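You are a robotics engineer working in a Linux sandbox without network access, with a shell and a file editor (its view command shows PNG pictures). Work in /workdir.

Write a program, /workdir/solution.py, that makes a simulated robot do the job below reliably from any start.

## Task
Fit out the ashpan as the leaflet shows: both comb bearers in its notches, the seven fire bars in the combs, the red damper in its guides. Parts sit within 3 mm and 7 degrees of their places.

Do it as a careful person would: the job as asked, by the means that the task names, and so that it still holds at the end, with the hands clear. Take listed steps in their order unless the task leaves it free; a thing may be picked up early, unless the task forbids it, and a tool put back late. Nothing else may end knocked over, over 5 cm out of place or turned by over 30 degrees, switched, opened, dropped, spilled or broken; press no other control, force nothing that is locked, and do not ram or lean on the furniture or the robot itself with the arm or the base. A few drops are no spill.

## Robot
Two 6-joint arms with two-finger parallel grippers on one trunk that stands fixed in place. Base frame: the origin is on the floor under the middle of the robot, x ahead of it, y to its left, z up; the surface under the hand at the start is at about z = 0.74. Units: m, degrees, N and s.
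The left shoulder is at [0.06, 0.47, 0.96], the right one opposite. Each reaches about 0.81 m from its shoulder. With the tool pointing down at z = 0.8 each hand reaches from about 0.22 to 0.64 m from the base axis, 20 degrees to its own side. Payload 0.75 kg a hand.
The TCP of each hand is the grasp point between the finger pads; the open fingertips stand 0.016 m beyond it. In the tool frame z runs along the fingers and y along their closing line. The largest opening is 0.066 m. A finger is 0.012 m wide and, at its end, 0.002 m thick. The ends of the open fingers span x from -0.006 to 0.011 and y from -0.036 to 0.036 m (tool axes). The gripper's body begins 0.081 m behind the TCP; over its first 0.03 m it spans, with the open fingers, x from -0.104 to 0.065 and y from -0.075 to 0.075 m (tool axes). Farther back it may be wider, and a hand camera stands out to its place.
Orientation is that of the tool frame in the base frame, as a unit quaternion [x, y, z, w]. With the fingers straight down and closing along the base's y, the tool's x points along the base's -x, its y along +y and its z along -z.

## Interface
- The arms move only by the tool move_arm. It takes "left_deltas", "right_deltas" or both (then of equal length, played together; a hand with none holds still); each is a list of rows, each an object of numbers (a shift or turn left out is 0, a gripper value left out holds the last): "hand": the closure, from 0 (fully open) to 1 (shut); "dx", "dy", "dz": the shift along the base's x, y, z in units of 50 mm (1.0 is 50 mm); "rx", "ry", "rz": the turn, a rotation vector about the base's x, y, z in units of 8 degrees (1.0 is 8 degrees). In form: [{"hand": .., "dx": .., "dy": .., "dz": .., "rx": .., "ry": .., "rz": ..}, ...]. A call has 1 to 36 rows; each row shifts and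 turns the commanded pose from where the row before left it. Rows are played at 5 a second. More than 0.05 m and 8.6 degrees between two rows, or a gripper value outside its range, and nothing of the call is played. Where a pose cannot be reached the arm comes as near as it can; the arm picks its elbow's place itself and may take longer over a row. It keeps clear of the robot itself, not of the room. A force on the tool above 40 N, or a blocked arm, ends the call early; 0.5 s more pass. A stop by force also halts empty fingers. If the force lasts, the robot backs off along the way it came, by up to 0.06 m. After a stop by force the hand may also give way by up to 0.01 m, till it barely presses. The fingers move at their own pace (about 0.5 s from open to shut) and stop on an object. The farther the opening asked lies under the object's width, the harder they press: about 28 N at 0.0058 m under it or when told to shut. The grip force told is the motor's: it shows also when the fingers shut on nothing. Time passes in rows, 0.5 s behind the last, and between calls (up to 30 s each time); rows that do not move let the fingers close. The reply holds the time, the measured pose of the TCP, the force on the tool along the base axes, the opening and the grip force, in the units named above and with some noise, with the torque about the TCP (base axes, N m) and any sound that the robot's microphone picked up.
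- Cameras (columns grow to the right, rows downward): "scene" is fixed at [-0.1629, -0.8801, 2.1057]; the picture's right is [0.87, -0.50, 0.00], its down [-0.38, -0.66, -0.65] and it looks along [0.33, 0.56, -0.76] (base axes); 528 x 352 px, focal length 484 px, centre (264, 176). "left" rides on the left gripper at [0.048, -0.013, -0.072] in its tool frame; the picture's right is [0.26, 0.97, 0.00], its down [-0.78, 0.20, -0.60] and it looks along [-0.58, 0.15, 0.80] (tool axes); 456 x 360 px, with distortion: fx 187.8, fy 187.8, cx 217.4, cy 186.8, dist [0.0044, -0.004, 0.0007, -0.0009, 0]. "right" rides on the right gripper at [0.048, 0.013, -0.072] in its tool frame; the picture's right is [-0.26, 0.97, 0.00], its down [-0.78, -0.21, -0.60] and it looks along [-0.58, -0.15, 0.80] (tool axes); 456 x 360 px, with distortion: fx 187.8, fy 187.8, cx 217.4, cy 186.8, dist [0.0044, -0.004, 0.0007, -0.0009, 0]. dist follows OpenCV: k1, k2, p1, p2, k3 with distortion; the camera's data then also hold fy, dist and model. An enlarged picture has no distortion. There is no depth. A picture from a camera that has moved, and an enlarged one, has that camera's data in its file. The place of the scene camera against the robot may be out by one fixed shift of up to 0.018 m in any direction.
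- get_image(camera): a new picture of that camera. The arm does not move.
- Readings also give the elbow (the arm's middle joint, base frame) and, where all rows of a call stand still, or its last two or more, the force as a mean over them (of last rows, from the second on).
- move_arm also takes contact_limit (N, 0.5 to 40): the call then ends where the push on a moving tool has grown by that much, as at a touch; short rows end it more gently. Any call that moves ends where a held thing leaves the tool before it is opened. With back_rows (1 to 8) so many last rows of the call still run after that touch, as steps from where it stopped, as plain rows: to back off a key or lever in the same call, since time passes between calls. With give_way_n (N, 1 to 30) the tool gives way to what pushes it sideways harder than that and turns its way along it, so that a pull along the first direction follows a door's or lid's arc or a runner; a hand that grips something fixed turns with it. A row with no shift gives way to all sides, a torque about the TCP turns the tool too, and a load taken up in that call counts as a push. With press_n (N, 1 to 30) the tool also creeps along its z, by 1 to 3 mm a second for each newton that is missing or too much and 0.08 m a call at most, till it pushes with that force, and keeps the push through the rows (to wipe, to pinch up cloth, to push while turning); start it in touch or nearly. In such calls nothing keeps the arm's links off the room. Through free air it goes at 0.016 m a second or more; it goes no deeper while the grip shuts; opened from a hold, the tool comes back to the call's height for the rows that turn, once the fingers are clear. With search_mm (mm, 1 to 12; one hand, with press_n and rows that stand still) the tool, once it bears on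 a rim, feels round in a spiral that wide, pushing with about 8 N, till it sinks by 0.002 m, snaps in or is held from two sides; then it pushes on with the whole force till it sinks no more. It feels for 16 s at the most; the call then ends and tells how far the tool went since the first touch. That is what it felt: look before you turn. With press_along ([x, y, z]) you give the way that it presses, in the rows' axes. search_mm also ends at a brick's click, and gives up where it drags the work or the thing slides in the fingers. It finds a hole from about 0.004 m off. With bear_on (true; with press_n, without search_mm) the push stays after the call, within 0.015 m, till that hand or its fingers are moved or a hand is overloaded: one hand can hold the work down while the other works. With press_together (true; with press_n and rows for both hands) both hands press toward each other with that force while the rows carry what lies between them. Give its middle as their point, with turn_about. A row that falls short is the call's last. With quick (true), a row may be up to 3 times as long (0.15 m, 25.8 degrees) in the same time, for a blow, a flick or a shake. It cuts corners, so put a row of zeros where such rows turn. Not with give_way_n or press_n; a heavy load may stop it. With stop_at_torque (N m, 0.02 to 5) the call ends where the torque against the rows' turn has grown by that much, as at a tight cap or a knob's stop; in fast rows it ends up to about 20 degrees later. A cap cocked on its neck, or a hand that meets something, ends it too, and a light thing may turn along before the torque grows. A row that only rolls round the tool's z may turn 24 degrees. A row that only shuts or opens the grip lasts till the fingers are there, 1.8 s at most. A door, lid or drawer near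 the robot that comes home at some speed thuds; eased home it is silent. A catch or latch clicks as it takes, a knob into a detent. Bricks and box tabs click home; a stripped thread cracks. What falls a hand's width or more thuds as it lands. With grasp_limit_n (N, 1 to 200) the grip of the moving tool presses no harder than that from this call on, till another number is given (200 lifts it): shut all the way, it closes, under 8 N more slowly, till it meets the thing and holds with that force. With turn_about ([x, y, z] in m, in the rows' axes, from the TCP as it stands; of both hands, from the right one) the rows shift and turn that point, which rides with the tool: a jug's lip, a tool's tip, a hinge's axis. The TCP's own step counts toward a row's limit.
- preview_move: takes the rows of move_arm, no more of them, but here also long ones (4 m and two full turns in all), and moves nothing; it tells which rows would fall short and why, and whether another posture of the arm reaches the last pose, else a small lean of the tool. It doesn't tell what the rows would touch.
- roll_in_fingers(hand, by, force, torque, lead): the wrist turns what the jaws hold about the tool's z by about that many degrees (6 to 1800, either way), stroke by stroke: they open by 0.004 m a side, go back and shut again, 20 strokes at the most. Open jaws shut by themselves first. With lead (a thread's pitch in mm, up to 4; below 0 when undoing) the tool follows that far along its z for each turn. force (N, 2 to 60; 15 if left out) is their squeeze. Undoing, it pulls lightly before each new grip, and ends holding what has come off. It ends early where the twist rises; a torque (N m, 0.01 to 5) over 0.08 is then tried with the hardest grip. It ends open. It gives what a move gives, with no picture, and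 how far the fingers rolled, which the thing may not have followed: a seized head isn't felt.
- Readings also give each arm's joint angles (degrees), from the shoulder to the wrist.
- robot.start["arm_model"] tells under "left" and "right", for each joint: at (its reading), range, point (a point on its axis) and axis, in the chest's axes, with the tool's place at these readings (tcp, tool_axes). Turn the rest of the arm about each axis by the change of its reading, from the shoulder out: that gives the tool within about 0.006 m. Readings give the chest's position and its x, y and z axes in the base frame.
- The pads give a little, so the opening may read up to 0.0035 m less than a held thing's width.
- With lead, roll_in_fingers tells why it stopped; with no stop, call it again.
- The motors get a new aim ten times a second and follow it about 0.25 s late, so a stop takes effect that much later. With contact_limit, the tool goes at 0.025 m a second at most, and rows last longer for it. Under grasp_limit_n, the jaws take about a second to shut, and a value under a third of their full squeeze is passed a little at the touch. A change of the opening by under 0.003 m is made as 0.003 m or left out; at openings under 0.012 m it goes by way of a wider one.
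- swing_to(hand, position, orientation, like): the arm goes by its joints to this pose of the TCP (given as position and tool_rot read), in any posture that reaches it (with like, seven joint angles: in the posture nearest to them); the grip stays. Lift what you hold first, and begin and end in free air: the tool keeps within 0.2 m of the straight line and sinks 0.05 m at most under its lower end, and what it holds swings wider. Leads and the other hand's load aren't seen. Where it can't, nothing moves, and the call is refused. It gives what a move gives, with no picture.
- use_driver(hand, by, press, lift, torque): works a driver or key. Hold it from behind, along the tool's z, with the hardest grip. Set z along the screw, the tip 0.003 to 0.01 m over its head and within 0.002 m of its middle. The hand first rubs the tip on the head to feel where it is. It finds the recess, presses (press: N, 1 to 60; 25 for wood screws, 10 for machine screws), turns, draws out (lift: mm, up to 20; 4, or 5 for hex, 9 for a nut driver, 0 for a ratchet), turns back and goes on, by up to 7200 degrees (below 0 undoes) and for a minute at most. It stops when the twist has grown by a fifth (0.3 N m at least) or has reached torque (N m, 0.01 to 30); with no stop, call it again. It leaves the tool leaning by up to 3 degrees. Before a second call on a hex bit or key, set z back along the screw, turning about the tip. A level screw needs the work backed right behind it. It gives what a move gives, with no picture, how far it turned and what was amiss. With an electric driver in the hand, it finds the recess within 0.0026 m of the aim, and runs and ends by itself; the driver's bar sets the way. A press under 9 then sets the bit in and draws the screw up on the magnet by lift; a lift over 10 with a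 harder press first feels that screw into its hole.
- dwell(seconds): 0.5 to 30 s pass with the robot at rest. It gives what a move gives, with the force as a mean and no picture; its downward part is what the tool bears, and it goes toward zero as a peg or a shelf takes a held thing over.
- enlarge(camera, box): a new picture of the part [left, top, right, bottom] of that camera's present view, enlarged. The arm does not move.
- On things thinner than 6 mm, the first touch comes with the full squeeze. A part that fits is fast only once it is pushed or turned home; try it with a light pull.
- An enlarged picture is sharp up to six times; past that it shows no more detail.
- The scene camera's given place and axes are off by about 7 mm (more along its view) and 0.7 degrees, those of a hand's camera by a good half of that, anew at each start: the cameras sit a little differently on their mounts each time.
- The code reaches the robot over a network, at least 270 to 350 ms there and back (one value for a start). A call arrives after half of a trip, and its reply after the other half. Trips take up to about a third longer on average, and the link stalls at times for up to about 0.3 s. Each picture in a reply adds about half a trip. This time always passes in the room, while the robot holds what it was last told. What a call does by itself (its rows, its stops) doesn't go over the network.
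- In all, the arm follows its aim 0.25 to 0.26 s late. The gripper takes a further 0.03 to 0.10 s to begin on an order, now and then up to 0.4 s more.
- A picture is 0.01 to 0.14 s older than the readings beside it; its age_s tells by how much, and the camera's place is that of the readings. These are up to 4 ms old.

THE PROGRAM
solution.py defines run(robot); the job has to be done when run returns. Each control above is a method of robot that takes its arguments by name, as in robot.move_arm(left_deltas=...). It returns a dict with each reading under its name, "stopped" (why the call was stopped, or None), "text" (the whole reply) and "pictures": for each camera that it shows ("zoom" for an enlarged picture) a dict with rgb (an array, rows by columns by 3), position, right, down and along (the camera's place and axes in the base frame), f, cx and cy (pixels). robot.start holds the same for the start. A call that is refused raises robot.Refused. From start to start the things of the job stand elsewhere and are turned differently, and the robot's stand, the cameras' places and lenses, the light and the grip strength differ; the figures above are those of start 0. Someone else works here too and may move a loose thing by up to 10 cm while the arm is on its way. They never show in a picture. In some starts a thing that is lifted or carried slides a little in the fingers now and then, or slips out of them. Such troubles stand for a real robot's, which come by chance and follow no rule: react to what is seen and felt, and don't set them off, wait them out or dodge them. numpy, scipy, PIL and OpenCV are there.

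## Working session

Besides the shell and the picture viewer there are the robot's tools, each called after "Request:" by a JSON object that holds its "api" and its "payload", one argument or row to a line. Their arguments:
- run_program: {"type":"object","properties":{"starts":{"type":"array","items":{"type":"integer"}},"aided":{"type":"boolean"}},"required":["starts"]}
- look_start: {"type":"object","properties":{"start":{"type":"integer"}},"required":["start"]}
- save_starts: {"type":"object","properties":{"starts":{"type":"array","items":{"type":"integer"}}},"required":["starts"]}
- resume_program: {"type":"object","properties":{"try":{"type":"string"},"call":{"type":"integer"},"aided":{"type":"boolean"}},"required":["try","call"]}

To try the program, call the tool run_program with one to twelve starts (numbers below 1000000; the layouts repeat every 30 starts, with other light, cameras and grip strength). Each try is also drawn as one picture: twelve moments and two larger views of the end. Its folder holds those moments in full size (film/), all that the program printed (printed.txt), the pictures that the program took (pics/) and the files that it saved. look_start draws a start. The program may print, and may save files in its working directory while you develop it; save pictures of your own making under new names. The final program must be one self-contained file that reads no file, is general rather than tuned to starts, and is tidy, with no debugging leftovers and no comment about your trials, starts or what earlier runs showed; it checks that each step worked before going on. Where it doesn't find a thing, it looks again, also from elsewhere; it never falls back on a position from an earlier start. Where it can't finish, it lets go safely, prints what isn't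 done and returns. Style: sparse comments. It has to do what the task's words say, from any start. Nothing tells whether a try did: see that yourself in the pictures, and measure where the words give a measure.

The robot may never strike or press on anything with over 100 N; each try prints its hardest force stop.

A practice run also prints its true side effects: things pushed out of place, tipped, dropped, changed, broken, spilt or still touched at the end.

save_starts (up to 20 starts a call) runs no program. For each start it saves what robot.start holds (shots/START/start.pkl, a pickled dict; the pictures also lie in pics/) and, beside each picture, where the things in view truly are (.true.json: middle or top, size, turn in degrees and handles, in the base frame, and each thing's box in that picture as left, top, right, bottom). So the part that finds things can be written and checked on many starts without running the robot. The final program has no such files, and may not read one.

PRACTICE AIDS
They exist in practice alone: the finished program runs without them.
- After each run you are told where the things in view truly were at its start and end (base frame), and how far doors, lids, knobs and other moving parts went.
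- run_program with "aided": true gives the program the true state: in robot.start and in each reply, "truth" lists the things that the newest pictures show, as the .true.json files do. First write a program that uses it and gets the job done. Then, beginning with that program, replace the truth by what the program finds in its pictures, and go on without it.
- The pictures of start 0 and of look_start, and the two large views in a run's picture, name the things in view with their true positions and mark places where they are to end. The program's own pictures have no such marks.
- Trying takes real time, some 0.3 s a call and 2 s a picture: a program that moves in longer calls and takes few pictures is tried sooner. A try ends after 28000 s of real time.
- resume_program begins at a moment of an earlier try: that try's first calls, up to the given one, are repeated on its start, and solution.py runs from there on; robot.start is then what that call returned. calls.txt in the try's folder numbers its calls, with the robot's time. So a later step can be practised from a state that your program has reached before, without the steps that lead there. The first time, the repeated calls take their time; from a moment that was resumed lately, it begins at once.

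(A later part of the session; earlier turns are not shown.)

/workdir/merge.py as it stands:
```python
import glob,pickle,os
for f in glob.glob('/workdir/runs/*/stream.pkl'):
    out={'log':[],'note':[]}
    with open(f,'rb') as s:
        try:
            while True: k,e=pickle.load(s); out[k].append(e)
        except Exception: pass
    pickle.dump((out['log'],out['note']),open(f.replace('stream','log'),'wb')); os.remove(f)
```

```bash
cd /workdir && python merge.py; cat lib/a_geom.py lib/b_belief.py
```

```text
"""Fit out the ashpan: two comb bearers, seven fire bars, then the damper.

Models of the parts are matched to the edges in the hand cameras' pictures. One Kalman filter holds the
places of all things and the errors of both arms, so every look also calibrates the arm that took it.
"""
import collections
import contextlib
import copy
import functools
import itertools

import cv2
import numpy as np
from scipy.linalg import block_diag
from scipy.ndimage import maximum_filter1d
from scipy.optimize import linear_sum_assignment
from scipy.spatial import ConvexHull, cKDTree
from scipy.spatial.transform import Rotation

MM, DEG = 0.001, np.pi / 180
TABLE = 0.74
RANDOM = np.random.default_rng(0)


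class Setback(Exception):
    """A step did not work; the job takes a new look and plans again."""


# ---------------------------------------------------------------- poses

def pose(shift=(0, 0, 0), turn=(0, 0, 0)):
    T = np.eye(4)
    T[:3, :3] = cv2.Rodrigues(np.array(turn, float))[0]
    T[:3, 3] = shift
    return T


def invert(T):
    out = np.eye(4)
    out[:3, :3], out[:3, 3] = T[:3, :3].T, -T[:3, :3].T @ T[:3, 3]
    return out


def apply(T, points):
    return points @ T[:3, :3].T + T[:3, 3]


def raised(T, height):
    return pose((0, 0, height)) @ T


def step_between(A, B):
    """Shift and rotation vector, in the outer axes, that take pose A to pose B."""
    return np.r_[B[:3, 3] - A[:3, 3], Rotation.from_matrix(B[:3, :3] @ A[:3, :3].T).as_rotvec()]


def part_way(T, step, share):
    return pose(T[:3, 3] + share * step[:3], share * step[3:]) @ pose(-T[:3, 3]) @ T


def adjoint(T):
    R, out = T[:3, :3], np.zeros((6, 6))
    out[:3, :3] = out[3:, 3:] = R
    out[:3, 3:] = np.cross(T[:3, 3], R.T).T
    return out


def unit(v):
    return v / np.maximum(np.linalg.norm(v, axis=-1, keepdims=True), 1e-12)


def spread(shift, turn):
    """Standard deviations of a pose, from millimetres and degrees."""
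    return np.r_[np.ones(3) * shift * MM, np.ones(3) * turn * DEG]


# ---------------------------------------------------------------- shapes, as unions of convex pieces in mm

class Shape:
    def __init__(self, pieces, spacing=2 * MM):
        self.pieces = [np.array(p, float) * MM for p in pieces]
        planes, lines = [], []
        for v in self.pieces:
            faces = ConvexHull(v).equations
            faces = faces[np.unique(faces.round(5), axis=0, return_index=True)[1]]
            on = np.abs(v @ faces[:, :3].T + faces[:, 3]) < 1e-7
            planes.append(faces)
            lines += [(v[i], v[j]) for i, j in itertools.combinations(range(len(v)), 2) if (on[i] & on[j]).sum() > 1]
        most = max(map(len, planes))
        self.planes = np.array([np.vstack([f] + [f[:1]] * (most - len(f))) for f in planes])
        self.low, self.high = np.vstack(self.pieces).min(0), np.vstack(self.pieces).max(0)
        self.middle = (self.low + self.high) / 2
        self.sample_edges(lines, spacing)

    def sample_edges(self, lines, spacing):
        around = (np.arange(24)[:, None] + 0.37) * np.pi / 12
        rows = []
        for k, (a, b) in enumerate(lines):
            n = max(1, round(np.linalg.norm(b - a) / spacing))
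            along = unit(b - a)
            across = unit(np.cross(along, (0.3, 0.5, 0.8)))
            ring = 0.05 * MM * (np.cos(around) * across + np.sin(around) * np.cross(along, across))
            points = a + (np.arange(n)[:, None] + 0.5) / n * (b - a)
            solid = (self.distance((points[:, None] + ring).reshape(-1, 3)) < 1e-9).reshape(n, 24).sum(1)
            rows += [np.r_[p, (b - a) / n, k, s] for p, s in zip(points, solid) if s < 24 and abs(s - 12) > 1]
        rows = np.array(rows)
        rows = rows[np.sort(np.unique(rows[:, :3].round(4), axis=0, return_index=True)[1])]
        self.points, self.steps, self.line, self.convex = rows[:, :3], rows[:, 3:6], rows[:, 6], rows[:, 7] < 12
        self.rank = np.arange(len(rows)) * 0.618034 % 1
        self.cloud = np.vstack([self.points[self.convex][::2]] + self.pieces)

    def distance(self, points):
        return (self.planes[:, :, :3] @ points.T + self.planes[:, :, 3:]).max(1).min(0)

    def cast(self, origin, rays):
        """How far along each ray the shape is met, in ray lengths."""
        out = np.full(len(rays), np.inf)
        with np.errstate(all='ignore'):
            a, b = (self.low - origin) / rays, (self.high - origin) / rays
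            near = np.minimum(a, b).max(1) <= np.maximum(a, b).min(1)
            slope = self.planes[:, :, :3] @ rays[near].T
            t = -(self.planes[:, :, :3] @ origin + self.planes[:, :, 3])[:, :, None] / slope
        enter, leave = np.where(slope < 0, t, -np.inf).max(1), np.where(slope >= 0, t, np.inf).min(1)
        out[near] = np.where((enter < leave) & (enter > 0), enter, np.inf).min(0)
        return out


def clearance(first, second, limit):
    """Least distance, up to limit, between two lists of (shape, pose)."""
    for (a, A), (b, B) in itertools.product(first, second):
        centres = apply(A, a.middle) - apply(B, b.middle)
        if np.linalg.norm(centres) - (np.linalg.norm(a.high - a.low) + np.linalg.norm(b.high - b.low)) / 2 > limit:
            continue
        for mover, solid, T in ((a, b, invert(B) @ A), (b, a, invert(A) @ B)):
            points = apply(T, mover.cloud)
            points = points[((points > solid.low - limit) & (points < solid.high + limit)).all(1)]
            if len(points):
                limit = min(limit, solid.distance(points).min())
    return limit


def box(x0, x1, y0, y1, z0, z1):
    return np.array(list(itertools.product((x0, x1), (y0, y1), (z0, z1))), float)


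def slab_xz(outline, y0, y1):
    return np.array([(x, y, z) for x, z in outline for y in (y0, y1)], float)


def slab_yz(outline, x0, x1):
    return np.array([(x, y, z) for y, z in outline for x in (x0, x1)], float)


def mirrored(pieces, axis):
    return pieces + [p * np.where(np.arange(3) == axis, -1, 1) for p in pieces]


def teeth(slots, end, floor, top, narrow, wide):
    """Outlines of the teeth that stand between tapered slots."""
    feet = [-end] + [s + d for s in slots for d in (-narrow, narrow)] + [end]
    tops = [-end] + [s + d for s in slots for d in (-wide, wide)] + [end]
    return [[(feet[i], floor), (feet[i + 1], floor), (tops[i + 1], top), (tops[i], top)] for i in range(0, len(feet), 2)]


def pan_pieces():
    side = [box(78.2, 81, -91, 91, 0, 40), box(48.2, 78.2, -91, -88.2, 12, 38.6),
            box(58, 66, -95.6, -91, 3.8, 42), box(51, 66, -98.1, -95.6, 3.8, 43.5)]
    side += mirrored([slab_yz([(69.8, 40), (91, 40), (91, 50), (71.2, 50), (69.8, 48.3)], 78.2, 81)], 1)
    side.append(slab_yz([(s * y, z) for y, z in ((60.2, 40), (60.2, 48.3), (58.8, 50)) for s in (-1, 1)], 78.2, 81))
    return mirrored(side, 0) + [box(-78.2, 78.2, -88.2, 88.2, 0, 3), box(-78.2, 78.2, 88.2, 91, 0, 50),
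                                box(-78.2, 78.2, -91, -88.2, 0, 12), box(-78.2, 78.2, -91, -88.2, 38.6, 50),
                                box(-66, 66, -98.1, -91, 0, 3.8)]


def bar_pieces():
    outlines = [(85, 0), (85, 15)], [(60, 15), (57, 22.5), (28.5, 26.6), (3, 28)]
    return [[(a * x, b * (6 - z / 7), -z) for x, z in o for a in (-1, 1) for b in (-1, 1)] for o in outlines]


def bearer_pieces():
    back = [box(-88, 88, -4, 4, -14.5, -9), slab_xz([(-76.8, -14.5), (76.8, -14.5), (72.6, -25), (-72.6, -25)], -4, 4)]
    return back + [slab_xz(t, -4, 4) for t in teeth(range(-63, 64, 21), 88, -9, 0, 4.5, 6.9)]


def damper_pieces():
    plate = [(s * x, z) for x, z in ((57, -24), (57, -64), (53.5, -68)) for s in (-1, 1)]
    return [slab_xz(plate, -1.5, 1.5), box(-16, 16, -1.5, 1.5, -24, 0)]


RACK_SLOTS = range(-66, 67, 33)
IN_RACK = {'bar': 38, 'bearer': 47, 'damper': 76}


def rack_pieces():
    rail = [box(62, 70, -78, 78, 8, 22)] + [slab_yz(t, 62, 70) for t in teeth(RACK_SLOTS, 78, 22, 28, 4.2, 6.2)]
    return mirrored(rail, 0) + [box(-76, 76, -80, 80, 0, 8)]


def finger_pieces(side):
    wedge = [(x, y, 16) for x in (-1.2, 8.6) for y in (0, 1.8)] + [(x, y, -34) for x in (-19.1, 18.7) for y in (5, 23.8)]
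    return [np.array(wedge) * (1, side, 1)]


def knuckle_pieces(side):
    layers = (-24, -15, 15, 6, 23), (-33, -20, 22, 6, 33), (-45, -24, 24, 7, 39), (-81, -24, 22, 7, 39)
    return [[(x, side * y, z) for z, x0, x1, y0, y1 in layers for x in (x0, x1) for y in (y0, y1)]]


SHAPES = {'pan': Shape(pan_pieces()), 'rack': Shape(rack_pieces()), 'bar': Shape(bar_pieces()),
          'bearer': Shape(bearer_pieces()), 'damper': Shape(damper_pieces())}
FINGERS = {s: Shape(finger_pieces(s)) for s in (-1, 1)}
KNUCKLES = {s: Shape(knuckle_pieces(s), 4 * MM) for s in (-1, 1)}
PALM = Shape([box(-28, 28, -75, 75, -112, -81), box(28, 70, -25, 25, -102, -70), box(-115, -25, -25, 25, -162, -98),
              box(-30, 30, -30, 30, -225, -112)], 4 * MM)
FOREARM = Shape([box(-25, 300, -32, 32, -25, 25)], 8 * MM)
UPPER_ARM = Shape([box(-25, 75, -35, 35, -25, 320)], 8 * MM)
TIP = np.array([3.7, 0, 16]) * MM


# ---------------------------------------------------------------- what is known, and how well

class Belief:
    """Kalman filter over the errors of all frames, six values to a frame."""
    SIZE = 6 * 40

    def __init__(self):
        self.frames = []
        self.P = np.zeros((self.SIZE, self.SIZE))

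    def update(self, A, S, H, found):
        """Take in a pose error `found` with prior covariance S, information H and Jacobian A."""
        PA = self.P @ A.T
        change = PA @ np.linalg.solve(S, found)
        self.P -= PA @ np.linalg.solve(np.eye(6) + H @ S, H) @ PA.T
        self.P = (self.P + self.P.T) / 2
        for frame in self.frames:
            frame.nudge(change[frame.slot])


class Frame:
    def __init__(self, belief, parent, local, sigma):
        self.belief, self.slot = belief, slice(6 * len(belief.frames), 6 * len(belief.frames) + 6)
        belief.frames.append(self)
        self.reset(parent, local, sigma)

    def reset(self, parent, local, sigma):
        self.parent, self.local = parent, local
        self.belief.P[self.slot] = self.belief.P[:, self.slot] = 0
        self.loosen(sigma)

    def loosen(self, sigma, axes=np.eye(6)):
        self.belief.P[self.slot, self.slot] += (axes * sigma ** 2) @ axes.T

    def nudge(self, change):
        self.local = self.local @ pose(change[:3], change[3:])

    def pose(self):
        return self.parent.pose() @ self.local if self.parent else self.local

    def twists(self):
        return adjoint(self.pose())

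    def jacobian(self):
        J = self.parent.jacobian() if self.parent else np.zeros((6, Belief.SIZE))
        J[:, self.slot] += self.twists()
        return J

    def against(self, other):
        """Jacobian of this frame's error against another frame, in its own axes."""
        return adjoint(invert(self.pose())) @ (self.jacobian() - (other.jacobian() if other else 0))

    def doubt(self, other):
        A = self.against(other)
        return np.sqrt(np.diag(A @ self.belief.P @ A.T))

    def attach(self, parent):
        """Go with another parent from now on, keeping the pose and what is known about it."""
        A = np.eye(Belief.SIZE)
        A[self.slot] = self.against(parent)
        self.belief.P = A @ self.belief.P @ A.T
        self.parent, self.local = parent, invert(parent.pose()) @ self.pose() if parent else self.pose()


class Thing(Frame):
    def __init__(self, belief, kind):
        super().__init__(belief, None, np.eye(4), np.zeros(6))
        self.kind, self.shape = kind, SHAPES[kind]
        self.known = False

    def solid(self):
        return self.shape, self.pose()

    def middle(self):
        return apply(self.pose(), self.shape.middle)


# ---------------------------------------------------------------- pictures

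class Picture:
    def __init__(self, data):
        self.f, self.centre = data['f'], np.array([data['cx'], data['cy']])
        self.zoom = round(self.f / 188)
        rgb = data['rgb']
        if 'dist' in data:
            K = np.array([[self.f, 0, data['cx'] - 0.5], [0, data['fy'], data['cy'] - 0.5], [0, 0, 1]])
            maps = cv2.initUndistortRectifyMap(K, np.array(data['dist']), None, K, rgb.shape[1::-1], cv2.CV_32FC1)
            rgb = cv2.remap(rgb, *maps, cv2.INTER_CUBIC, borderMode=cv2.BORDER_REPLICATE)
        self.rgb = rgb
        self.size = np.array(rgb.shape[1::-1])
        self.free, self.clues, self.support, self.claims = np.ones(rgb.shape[:2], bool), None, {}, {}
        self.told = pose(data['position'], Rotation.from_matrix(
            np.array([data['right'], data['down'], data['along']]).T).as_rotvec())

    @functools.lru_cache(2)
    def smooth(self):
        return cv2.GaussianBlur(self.rgb.astype(np.float32), (0, 0), 0.7)

    @functools.lru_cache(2)
    def log(self):
        return cv2.GaussianBlur(np.log(self.rgb.astype(np.float32) + 25), (0, 0), 0.9)

    def project(self, points):
        return points[..., :2] / np.maximum(points[..., 2:], MM) * self.f + self.centre

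    def shows(self, points, masked=True):
        u = self.project(points)
        ok = (points[:, 2] > 0.02) & ((u > 4) & (u < self.size - 4)).all(1)
        if masked:
            ok[ok] = self.free[u[ok, 1].astype(int), u[ok, 0].astype(int)]
        return ok

    def mask(self, solids, margin):
        """Mark as hidden what these solids, given in the camera's frame, cover."""
        cover = np.zeros(self.free.shape, np.uint8)
        for shape, T in solids:
            for piece in shape.pieces:
                v = apply(T, piece)
                cuts = [a + (b - a) * (a[2] - 5 * MM) / (a[2] - b[2])
                        for a in v[v[:, 2] > 5 * MM] for b in v[v[:, 2] <= 5 * MM]]
                if (v[:, 2] > 5 * MM).any():
                    corners = self.project(np.vstack([v[v[:, 2] > 5 * MM]] + cuts))
                    cv2.fillConvexPoly(cover, cv2.convexHull(corners.astype(np.int32)), 1)
        self.free = cv2.dilate(cover, np.ones((2 * margin + 1,) * 2, np.uint8)) == 0

    def claimed(self, frame):
        """The pixels of the edges that belong to other things than this."""
        out = np.zeros(self.free.shape, np.uint8)
        for other, u in self.claims.items():
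            if other is not frame:
                out[u[:, 1], u[:, 0]] = 1
        return cv2.dilate(out, np.ones((3, 3), np.uint8))

    def gradients(self, image, u, normal, reach, outward):
        """Contrast across and along each edge point, at the offsets -reach..reach along its normal."""
        across = np.arange(-reach - 1, reach + 2)[None, :, None, None] * normal[:, None, None]
        along = np.array([-1.5, 0, 1.5])[:, None] * (normal[:, ::-1] * (1, -1))[:, None, None]
        at = (u[:, None, None] + across + along - 0.5).astype(np.float32)
        values = cv2.remap(image, at.reshape(len(u), -1, 2), None, cv2.INTER_LINEAR, borderMode=cv2.BORDER_REPLICATE)
        values = values.reshape(*at.shape[:3], 3)
        rise = (values[:, 2:] - values[:, :-2]).mean(2) / 2
        if outward:
            rise = np.maximum(rise, 0)
        return np.linalg.norm(rise, axis=-1), np.linalg.norm(values[:, 1:-1, 2] - values[:, 1:-1, 0], axis=-1) / 3


class Edges:
    """The edge points of some solids that a picture should show, kept in the axes of one frame."""

    def __init__(self, picture, seen_from, solids, others, outline=False):
        """solids are given in that frame, others in the camera's; seen_from is the frame's pose in the camera's."""
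        self.picture, self.outline = picture, outline
        blockers = [(s, invert(T)) for s, T in others + [(s, seen_from @ T) for s, T in solids]]
        parts = []
        for k, (shape, T) in enumerate(solids):
            P, D = apply(seen_from @ T, shape.points), shape.steps @ (seen_from @ T)[:3, :3].T
            length = np.linalg.norm(picture.project(P + D) - picture.project(P), axis=1)
            keep = np.flatnonzero(picture.shows(P, not outline) & (shape.rank < length / 2.5))
            if outline:
                keep = keep[shape.points[keep, 2] > -22 * MM]
                side = unit(np.cross(D, P))[keep] * 0.2 * MM
                own = invert(seen_from @ T)
                hits = [np.isfinite(shape.cast(own[:3, 3], (P[keep] + s * side) @ own[:3, :3].T)) for s in (1, -1)]
                D[keep[hits[1]]] *= -1
                keep = keep[hits[0] != hits[1]]
            for blocker, B in blockers:
                keep = keep[blocker.cast(B[:3, 3], P[keep] @ B[:3, :3].T) > 0.998]
            parts.append(np.c_[apply(T, shape.points[keep]), D[keep] @ seen_from[:3, :3], shape.line[keep] + 1000 * k,
                               shape.convex[keep]])
        rows = np.vstack(parts)
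        self.points, self.along, self.convex = rows[:, :3], unit(rows[:, 3:6]), rows[:, 7] > 0
        self.line = np.unique(rows[:, 6], return_inverse=True)[1]
        self.count, self.claimed, self.matched = len(rows), None, None

    def unclaimed(self, u, normal, reach):
        at = (u[:, None] + np.arange(-reach, reach + 1)[:, None] * normal[:, None] - 0.5).astype(np.float32)
        return cv2.remap(self.claimed, at, None, cv2.INTER_NEAREST) == 0

    def linearize(self, T):
        """Pixels, normals and the Jacobian of the offsets along them by the frame's error."""
        P = apply(T, self.points)
        u = self.picture.project(P)
        tangent = unit(self.picture.project(P + self.along @ T[:3, :3].T * 1e-4) - u)
        normal = tangent[:, ::-1] * (-1, 1)
        g = np.c_[normal, -(normal * P[:, :2]).sum(1) / P[:, 2]] * (self.picture.f / P[:, 2:]) @ T[:3, :3]
        return u, normal, np.c_[g, np.cross(self.points, g)]

    def search(self, T, S):
        """The error, within the covariance S, that puts most points on edges."""
        pick = RANDOM.permutation(self.count)[:400]
        u, normal, J = (a[pick] for a in self.linearize(T))
        sigma = np.percentile(np.sqrt(((J @ S) * J).sum(1)), 90)
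        if sigma < 0.8:
            return np.zeros(6)
        reach = int(min(45, 3.5 * sigma + 3))
        across, along = self.picture.gradients(self.picture.log(), u, normal, reach, self.outline)
        peaks = np.maximum(0, across ** 2 - 6 * along ** 2) / (across ** 2 + 0.03 ** 2)
        peaks *= (across >= maximum_filter1d(across, 3, axis=1)) * np.where(self.unclaimed(u, normal, reach), 1, 0.4)
        L = np.linalg.cholesky(S)
        J = J @ L
        tries = RANDOM.normal(size=(2000, 6)) * RANDOM.uniform(0.3, 1.5, (2000, 1))
        for blur in [b for b in (6, 4, 3, 2, 1.4) if b < sigma] + [1]:
            reward = np.max([np.roll(peaks, k, 1) * np.exp(-0.5 * (k / blur) ** 2)
                             for k in range(-int(2 * blur), int(2 * blur) + 1)], 0)
            reward -= reward.mean(1, keepdims=True)
            reward[:, [0, -1]] = 0
            jitter = np.linalg.cholesky(np.linalg.inv(6 * J.T @ J / len(J) / blur ** 2 + 4 * np.eye(6)))
            for _ in range(3):
                offsets = np.clip(np.rint(tries @ J.T + reach), 0, 2 * reach).astype(int)
                merit = reward[np.arange(len(J)), offsets].mean(1) - 0.01 * (tries ** 2).sum(1)
                best = tries[np.argsort(-merit)[:40]]
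                tries = np.vstack([best, np.repeat(best, 10, 0) + RANDOM.normal(size=(400, 6)) @ jitter.T])
        return L @ tries[0]

    def match(self, u, normal, radius):
        """Offset of the nearest clear edge from each point, and its quality from 0 to 1."""
        reach = int(radius) + 2
        across, along = self.picture.gradients(self.picture.smooth(), u, normal, reach, self.outline)
        before, mid, after = across[:, :-2], across[:, 1:-1], across[:, 2:]
        peak = (mid >= after) & (mid > before) & (mid > 2.5 * along[:, 1:-1]) & (mid > 2.5) & self.unclaimed(u, normal, reach - 1)
        offset = np.arange(1 - reach, reach) + 0.5 * (before - after) / np.minimum(before - 2 * mid + after, -1e-6)
        quality = peak * mid / (mid + 5) * np.maximum(0, 1 - (offset / radius) ** 2) ** 2
        best = np.arange(len(u)), quality.argmax(1)
        return np.where(quality[best] > 0, offset[best], 0), quality[best]

    def crowded(self, u, normal):
        """Points with another edge so close beside them that the two blur together."""
        a, b = cKDTree(u).query_pairs(5, output_type='ndarray').T
        apart = np.abs(((u[a] - u[b]) * normal[a]).sum(1))
        close = (np.abs((normal[a] * normal[b]).sum(1)) > 0.9) & (apart > 0.3) & (apart < 3)
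        return np.isin(np.arange(len(u)), np.r_[a[close], b[close]])

    def fit(self, T, S, guess=None):
        """Returns the frame's error, the information on it and how well the picture supports it."""
        if guess is None:
            found = self.search(T, S)
        else:
            found = guess + self.search(T @ pose(guess[:3], guess[3:]), np.diag(spread(3, 1.5) ** 2))
        prior = np.linalg.inv(S)
        crowded = self.crowded(*self.linearize(T)[:2])
        for radius in (3, 2.5, 2, 1.5, 1.5):
            u, normal, J = self.linearize(T @ pose(found[:3], found[3:]))
            offset, quality = self.match(u, normal, radius)
            weight = quality * np.where(crowded, 1, 6)
            weight /= 1 + np.bincount(self.line, weight)[self.line] * np.where(crowded, 0.5, 0.15) ** 2
            H = J.T @ (J * weight[:, None])
            found = np.linalg.solve(prior + H, H @ found + J.T @ (weight * offset))
        self.matched = np.clip(u + offset[:, None] * normal, 0, self.picture.size - 1)[quality > 0.2].astype(int)
        weight = np.where(self.convex, 1, 0.2) * np.where(crowded, 0.5, 1) * np.where(self.unclaimed(u, normal, 0)[:, 0], 1, 0.01)
        return found, H, np.average(np.minimum(1, quality / 0.4), weights=weight)
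```

```bash
cd /workdir && cat lib/c_arm.py lib/d_rig.py lib/e_route.py
```

```text
# ---------------------------------------------------------------- arms

UPPER, OFFSET, FORE, HAND = 0.3, 0.06, 0.3, 0.2
TOOL_AXES = pose((HAND, 0, 0), (0, np.pi / 2, 0))
MOUNTS = {'left': pose((0.0481, -0.0128, -0.0717), (-0.5433, -0.4187, 1.2633)),
          'right': pose((0.0481, 0.0128, -0.0717), (-0.4479, -0.5826, 1.7585))}
JOINT_AXES = (2, 1, 1, 0, 1, 0)
WIDEST = 0.066
MASSES = {'bar': 0.27, 'bearer': 0.2, 'damper': 0.1}


def joint_frames(q):
    """The frame of each joint and of the tool, from the shoulder."""
    shifts = (0, 0, 0), (0, 0, 0), (OFFSET, 0, UPPER), (0, 0, 0), (FORE, 0, 0), (0, 0, 0)
    frames = [np.eye(4)]
    for shift, axis, angle in zip(shifts, JOINT_AXES, q - np.array([0, 0, np.pi / 2, 0, 0, 0])):
        frames.append(frames[-1] @ pose(shift, np.eye(3)[axis] * angle))
    return frames[1:] + [frames[-1] @ TOOL_AXES]


def joint_twists(frames, about):
    axes = np.array([F[:3, k] for F, k in zip(frames, JOINT_AXES)])
    return np.vstack([np.cross(axes, about - np.array([F[:3, 3] for F in frames[:6]])).T, axes.T])


def joint_angles(T):
    """Angles that put the tool at T from the shoulder, elbow up; out of reach the arm is straight."""
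    W = T @ invert(TOOL_AXES)
    x, y, z = W[:3, 3]
    upper, crank = np.hypot(UPPER, OFFSET), np.arctan2(OFFSET, UPPER)
    bend = np.arccos(np.clip((x * x + y * y + z * z - upper ** 2 - FORE ** 2) / (2 * upper * FORE), -1, 1))
    lift = np.arctan2(np.hypot(x, y), z) - np.arctan2(FORE * np.sin(bend), upper + FORE * np.cos(bend))
    swing = np.arctan2(y, x)
    M = (pose(turn=(0, np.pi / 2 - lift - bend, 0)) @ pose(turn=(0, 0, -swing)) @ W)[:3, :3]
    return np.array([swing, lift - crank, bend + crank, np.arctan2(M[1, 0], -M[2, 0]),
                     np.arccos(np.clip(M[0, 0], -1, 1)), np.arctan2(M[0, 1], M[0, 2])])


class Joints(Frame):
    """The chain from shoulder to tool; its six errors are the offsets of the joint readings."""

    def __init__(self, belief, parent):
        super().__init__(belief, parent, None, np.array([0.7, 1, 1, 2, 2.5, 2.5]) * DEG)
        self.q, self.offset = np.zeros(6), np.zeros(6)

    def nudge(self, change):
        self.offset = self.offset + change

    def frames(self, q):
        base = self.parent.pose()
        return [base @ F for F in joint_frames(q + self.offset)]

    def pose(self):
        return self.frames(self.q)[-1]

    def twists(self):
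        return joint_twists(self.frames(self.q), np.zeros(3))


class Lag:
    """Learns how far each joint stays behind its command, through weight and friction."""
    BAND = np.array([0.32, 0.8, 0.42, 0.2, 0.25, 0.22]) * DEG
    GIVE = np.array([0, -0.115, -0.12, -0.8, -0.8, 0]) * DEG
    LEAST_STEP = np.array([0.06, 0.08, 0.14, 0.14, 0.16, 0.16]) * DEG

    def __init__(self):
        self.gain = np.c_[np.zeros(6), self.GIVE, self.BAND]
        self.P = np.diag(np.c_[0.3 * self.BAND, 0.2 * self.GIVE, 0.25 * self.BAND].ravel() ** 2)

    @staticmethod
    def terms(q, way, load):
        frames = joint_frames(q)
        masses = ((2, 0.93, apply(frames[1], np.array([0.02, 0, 0.2]))), (3, 0.8, apply(frames[2], np.array([0.15, 0, 0]))),
                  (6, 1.15, apply(frames[6], np.array([-0.008, 0, -0.125]))), (6, load, frames[6][:3, 3]))
        torque = sum(-9.81 * m * joint_twists(frames, at)[2] * (np.arange(6) < n) for n, m, at in masses)
        return np.c_[np.ones(6), torque, way]

    def command(self, q, way, load):
        return q + (self.gain * self.terms(q, way, load)).sum(1)

    def learn(self, goal, reached, way, load, travel):
        frames = joint_frames(goal)
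        noise = np.linalg.pinv(joint_twists(frames, frames[-1][:3, 3]) / spread(0.6, 0.2)[:, None])
        R = noise @ noise.T + np.diag(np.where(np.abs(way) < 1, DEG, 0.06 * DEG) ** 2)
        A = block_diag(*self.terms(goal, way, load))
        self.P += np.diag(np.outer(self.BAND * min(0.06, 0.02 + travel / 2), (1, 0, 0.5)).ravel() ** 2)
        K = self.P @ A.T @ np.linalg.inv(A @ self.P @ A.T + R)
        self.gain += (K @ np.clip(goal - reached, -0.7 * DEG, 0.7 * DEG)).reshape(6, 3)
        self.P -= K @ A @ self.P


class Arm:
    LOW = np.array([-100, -60, 27, -120, 15, -168]) * DEG
    HIGH = np.array([100, 66, 165, 120, 120, 168]) * DEG

    def __init__(self, belief, start, side):
        self.side, self.sign = side, 1 if side == 'left' else -1
        self.mirror = np.array([-self.sign, 1, 1, -self.sign, 1, -self.sign])
        self.shoulder = pose(np.add(start['arm_model'][side]['point'][1], start['chest position']))
        self.joints = Joints(belief, Frame(belief, None, self.shoulder, spread(8, 0.3)))
        self.tool = Frame(belief, self.joints, np.eye(4), spread((0.5, 0.5, 1), 0.1))
        self.camera = Frame(belief, self.tool, MOUNTS[side], spread(4, 0.4))
        self.lag, self.bias, self.first_picture = Lag(), np.zeros(3), Picture(start['pictures'][side])
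        self.commanded = self.held = self.grip = None
        self.read(start)

    def read(self, reply):
        """Joint angles from all readings together, which is finer than any one of them."""
        q = np.delete(reply[self.side + '_joint angles'], 2) * self.mirror * DEG
        told = pose(reply[self.side + '_position'] - self.bias, Rotation.from_quat(reply[self.side + '_tool_rot']).as_rotvec())
        told, frames = invert(self.shoulder) @ told, joint_frames(q)
        J = joint_twists(frames, frames[-1][:3, 3]) / spread(0.15, 0.07)[:, None]
        miss = step_between(frames[-1], told) / spread(0.15, 0.07)
        self.joints.q = q + np.linalg.solve(J.T @ J + np.eye(6) / (0.05 * DEG) ** 2, J.T @ miss)
        self.gap = reply[self.side + '_finger_gap']

    def read_picture(self, picture):
        told = invert(self.shoulder) @ picture.told @ invert(MOUNTS[self.side])
        self.bias += 0.2 * np.clip(self.nominal(self.joints.q)[:3, 3] - (self.shoulder @ told)[:3, 3], -MM / 2, MM / 2)
        self.joints.q = joint_angles(told)

    def nominal(self, q):
        return self.shoulder @ joint_frames(q)[-1]

    def pose_at(self, q):
        return self.joints.frames(q)[-1] @ self.tool.local

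    def solve(self, T):
        return joint_angles(invert(self.joints.parent.local) @ T @ invert(self.tool.local)) - self.joints.offset

    def slack(self, q):
        """How far the joints are from their limits, the elbow from being stretched."""
        return np.minimum(q + self.joints.offset * (0, 0, 1, 0, 0, 0) - self.LOW, self.HIGH - q)

    def allows(self, q, margin=0):
        return self.slack(q).min() > margin

    def load(self):
        return MASSES[self.held.kind] if self.held else 0

    def lost_load(self):
        return self.held is not None and self.gap < 0.3 * self.grip.width

    def solids(self, q=None, gap=None):
        frames = self.joints.frames(self.joints.q if q is None else q)
        hand = hand_solids(frames[-1] @ self.tool.local, self.gap if gap is None else gap)
        return hand + [(FOREARM, frames[3]), (UPPER_ARM, frames[1])]

    def rows_to(self, q):
        goal = self.nominal(q)
        step = step_between(self.commanded, goal) / spread(50, 8)
        n = int(max(np.linalg.norm(step[:3]) / 0.98, np.linalg.norm(step[3:]) / 1.05)) + 1
        self.commanded = goal
        return [dict(zip(('dx', 'dy', 'dz', 'rx', 'ry', 'rz'), map(float, step / n)))] * n

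    def rows(self, path, pace):
        """Rows along a path of joint angles, eased in and out, that push each joint through its friction."""
        path = np.array([self.joints.q] + list(path))
        poses = [self.nominal(q) for q in path]
        steps = np.array([step_between(A, B) for A, B in zip(poses, poses[1:])])
        cost = np.maximum(np.linalg.norm(steps[:, :3], axis=1) / pace,
                          np.linalg.norm(steps[:, 3:], axis=1) / min(7.5 * DEG, 6 * pace))
        arc = np.r_[0, np.cumsum(cost + 1e-9)]
        count = int(arc[-1]) + 2
        speed = np.minimum(1, np.minimum(np.arange(1, count + 1) / 2, (np.arange(count, 0, -1) - 0.4) / 2.6))
        marks = np.cumsum(speed) / speed.sum() * arc[-1]
        stops = np.array([np.interp(marks, arc, joint) for joint in path.T]).T
        rows, way = [], np.zeros(6)
        for before, q in zip(np.vstack([path[:1], stops]), stops):
            way = np.clip(way + (q - before) / Lag.LEAST_STEP, -1, 1)
            rows += self.rows_to(self.lag.command(q, way, self.load()))
        self.aim = stops[-1], way, np.abs(path[-1] - path[0]).max()
        return rows + [{}]


def hand_solids(T, gap):
    return [(part[s], T @ pose((0, s * gap / 2, 0))) for part in (FINGERS, KNUCKLES) for s in (-1, 1)] + [(PALM, T)]


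# ---------------------------------------------------------------- the robot as a whole

ENOUGH = {'pan': 0.5, 'rack': 0.4, 'bar': 0.55, 'bearer': 0.45, 'damper': 0.45}


class Rig:
    """Moves the arms and keeps the belief in line with the pictures."""
    SLACK = np.diag(spread(0.15, 0.1) ** 2)

    def __init__(self, robot):
        self.robot, self.belief = robot, Belief()
        self.arms = [Arm(self.belief, robot.start, side) for side in ('left', 'right')]
        self.things, self.backdrop = [], []

    def known(self):
        return [thing for thing in self.things if thing.known]

    def other(self, arm):
        return self.arms[arm is self.arms[0]]

    def holder(self, thing):
        return next((arm for arm in self.arms if arm.held is thing), None)

    def read(self, reply):
        for arm in self.arms:
            arm.read(reply)
        return reply

    def take_command(self, arm):
        """Rows count from the last command, so give one outright at the start and after a stop."""
        q = arm.lag.command(arm.joints.q, np.zeros(6), arm.load())
        T = arm.commanded = arm.nominal(q)
        try:
            self.read(self.robot.swing_to(hand=arm.side, position=T[:3, 3].tolist(),
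                                          orientation=Rotation.from_matrix(T[:3, :3]).as_quat().tolist(),
                                          like=np.insert(q * arm.mirror / DEG, 2, 0).tolist()))
        except self.robot.Refused:
            pass

    def play(self, arm, rows, **options):
        for i in range(0, len(rows), 36):
            stopped = self.read(self.robot.move_arm(**{arm.side + '_deltas': rows[i:i + 36]}, **options))['stopped']
            if stopped:
                arm.commanded = None
                raise Setback(f'a move was stopped: {stopped}')
            if any(a.lost_load() for a in self.arms):
                arm.commanded = None
                raise Setback('a part has slipped from the fingers')

    def follow(self, arm, path, pace=0.035, free=True):
        if arm.commanded is None:
            self.take_command(arm)
        self.play(arm, arm.rows(path, pace))
        goal, way, travel = arm.aim
        arm.joints.loosen(np.full(6, 0.04 * DEG * np.sqrt(travel)))
        if free:
            arm.lag.learn(goal, arm.joints.q, way, arm.load(), travel)

    def reach(self, arm, goal, pace=0.012, free=True):
        """Go straight to a pose of the tool."""
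        start = arm.tool.pose()
        step = step_between(start, goal)
        n = int(np.linalg.norm(step[:3]) / (4 * MM)) + 1
        self.follow(arm, [arm.solve(part_way(start, step, t)) for t in np.arange(1, n + 1) / n], pace, free)

    def slide(self, arm, goal):
        """Move the tool against friction, making up for how far it trails; then ease off and tell the shift made."""
        start, aim = arm.tool.pose(), goal
        for _ in range(3):
            self.reach(arm, aim, pace=0.006, free=False)
            miss = np.r_[(goal - arm.tool.pose())[:2, 3], 0]
            if np.linalg.norm(miss) < 2 * MM:
                break
            aim = pose(unit(miss) * min(np.linalg.norm(miss), 0.01)) @ aim
        self.reach(arm, arm.tool.pose(), free=False)
        return arm.tool.pose() @ invert(start)

    def set_gap(self, arm, gap):
        self.play(arm, [{'hand': float(np.clip(1 - gap / WIDEST, 0, 1))}])

    def snap(self, arm, spot=None):
        """A picture from the hand; with a spot, the part round it enlarged twice."""
        if spot is None:
            picture = Picture(self.robot.get_image(camera=arm.side)['pictures'][arm.side])
        else:
            centre = arm.first_picture.project(apply(invert(arm.camera.pose()), spot))
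            left, top = np.clip(centre - (114, 90), 0, (228, 180)).astype(int).tolist()
            picture = Picture(self.robot.enlarge(camera=arm.side, box=[left, top, left + 228, top + 180])['pictures']['zoom'])
        arm.read_picture(picture)
        arm.joints.loosen(np.full(6, 0.02 * DEG))
        picture.arm, picture.q = arm, arm.joints.q
        if spot is None and arm.held is None and arm.gap > 0.02:
            fingers = Edges(picture, invert(arm.camera.local), hand_solids(np.eye(4), arm.gap)[:2], [], outline=True)
            self.measure(arm.tool, arm.camera, fingers, 0.6)
        own, view = arm.solids(), invert(arm.camera.pose())
        picture.mask([(s, view @ T) for s, T in own[:4] + own[5:] + self.other(arm).solids()], 4 * picture.zoom)
        return picture

    def edges(self, picture, thing):
        view = invert(picture.arm.camera.pose())
        others = [(t.shape, view @ t.pose()) for t in self.known() if t is not thing]
        return Edges(picture, view @ thing.pose(), [(thing.shape, np.eye(4))], others)

    def measure(self, frame, camera, edges, enough, guess=None):
        """Fit the frame to the picture and take the result in if it is likely and has enough support."""
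        A = frame.against(camera)
        S = A @ self.belief.P @ A.T + self.SLACK
        edges.claimed = edges.picture.claimed(frame)
        found, H, support = edges.fit(invert(camera.pose()) @ frame.pose(), S, guess)
        if support >= enough and found @ np.linalg.solve(S, found) < 60:
            self.belief.update(A, S, H, found)
            edges.picture.claims[frame] = edges.matched
            return support
        return min(support, enough - 0.01)

    def study(self, picture, things, seen=None, trial=False):
        """Measure the things in a picture, the surest first; seen is a guess at the pose in the camera's frame."""
        arm = picture.arm
        now, arm.joints.q = arm.joints.q, picture.q
        for thing in sorted(things, key=lambda t: t.doubt(self.things[0])[:3].sum() + (self.holder(t) is not None)):
            edges, guess = self.edges(picture, thing), None
            if seen is not None:
                guess = step_between(np.eye(4), invert(thing.pose()) @ arm.camera.pose() @ seen)
            picture.support.pop(thing, None)
            if edges.count >= 25:
                enough = np.inf if trial else ENOUGH[thing.kind]
                picture.support[thing] = self.measure(thing, arm.camera, edges, enough, guess), edges.count
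        arm.joints.q = now

    # ------------------------------------------------------------ keeping clear

    def around(self, but):
        return [thing.solid() for thing in self.known() if thing is not but]

    def clear(self, arm, T, gap, but, need):
        """Whether the arm, with its tool at T, keeps off the furniture and that far from all things but one."""
        solids = arm.solids(arm.solve(T), gap)
        return self.open_room(solids[:5]) > 1.5 * MM and clearance(solids, self.around(but), need + MM) > need

    def apart(self, thing, T, limit):
        """How far a thing at the pose T would stay from all others that it doesn't carry."""
        return clearance([(thing.shape, T)], [t.solid() for t in self.known() if thing not in (t, t.parent)], limit)

    def room(self, arm, q):
        """How clear the arm and its load stay; the other arm counts at half its distance."""
        solids = arm.solids(q) + ([(arm.held.shape, arm.pose_at(q) @ arm.held.local)] if arm.held else [])
        limit = clearance(solids, self.around(arm.held), min(0.03, self.open_room(solids[:5] + solids[7:])))
        return clearance(solids, self.other(arm).solids(), 2 * limit) / 2 if limit > 0 else limit

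    def note_room(self, thing):
        """Where a thing of the job stands, the leaflet does not."""
        points = apply(thing.pose(), thing.shape.cloud)
        self.backdrop.append((points[:, 1].max(), points[:, 1].min(), points[:, 0].max()))

    def on_table(self, shape, T):
        """Whether a thing at T keeps off the table's near and right edges, which run close by the racks."""
        low = apply(T, shape.cloud).min(0)[:2]
        return any((low > rack.middle()[:2] - (0.18, 0.11)).all() for rack in self.known() if rack.kind == 'rack')

    def open_room(self, solids):
        """Distance to the table, to the robot's own stand and to the space behind the work, where the leaflet leans."""
        x, y, z = np.vstack([apply(T, np.vstack(shape.pieces)) for shape, T in solids]).T
        back = np.full(len(x), 0.56)
        for left, right, far in self.backdrop:
            back = np.where((y > right - 0.1) & (y < left + 0.1), np.maximum(back, far + 0.04), back)
        stand = np.maximum.reduce([x - 0.185, z - 0.865, 0.8 - z])
        return min((z - TABLE).min() + 2 * MM, (back + 0.45 * (z - TABLE) - x).min(), stand.min())

    def route(self, arm, goal):
        """A clear path of joint angles to the goal, or None. It may be tight only near ends that are."""
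        start = arm.joints.q
        moved = np.linalg.norm((arm.nominal(goal) - arm.nominal(start))[:3, 3])
        t = np.linspace(0, 1, int(max(6, moved / 0.015, np.abs(goal - start).max() / (5 * DEG))) + 1)[1:, None]
        need = np.minimum(0.018, np.minimum(*(0.9 * self.room(arm, q) - 1.5 * MM + 0.08 * moved * gone
                                              for q, gone in ((start, t[:, 0]), (goal, 1 - t[:, 0])))))
        margin = min(-8 * DEG, arm.slack(start).min() - DEG, arm.slack(goal).min() - DEG)
        lifts = [np.array([0, -back, fold, 0, back - fold, 0]) for back, fold in ((0, 0), (5, 1), (11, 4), (20, 13), (35, 30), (55, 50))]
        for detour in lifts + [lifts[k % 6] + RANDOM.normal(size=6) * (20, 8, 12, 20, 20, 30) for k in range(90)]:
            path = start + t * (goal - start) + np.minimum(1, 3.5 * np.minimum(t, 1 - t)) * detour * DEG
            if all(arm.allows(path[i], margin) and self.room(arm, path[i]) >= need[i] for i in RANDOM.permutation(len(t))):
                return path
        return None

    def go(self, arm, goal):
        path = self.route(arm, goal)
        if path is None:
            raise Setback(f'the {arm.side} arm finds no clear way')
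        self.follow(arm, path)


def facing(yaw, lean):
    """Tool orientation: the camera looks toward yaw, and a positive lean turns it further down."""
    return pose(turn=(0, 0, yaw)) @ pose(turn=(0, lean + np.pi, 0))


def viewpoint(arm, spot, distance, yaw, lean):
    """Joint angles that show the spot in the part of the picture that the fingers leave free."""
    T = facing(yaw, lean)
    camera = T @ arm.camera.local
    T[:3, 3] = spot - apply(camera, distance * unit(np.array([0, -0.55, 1])))
    return arm.solve(T)
```

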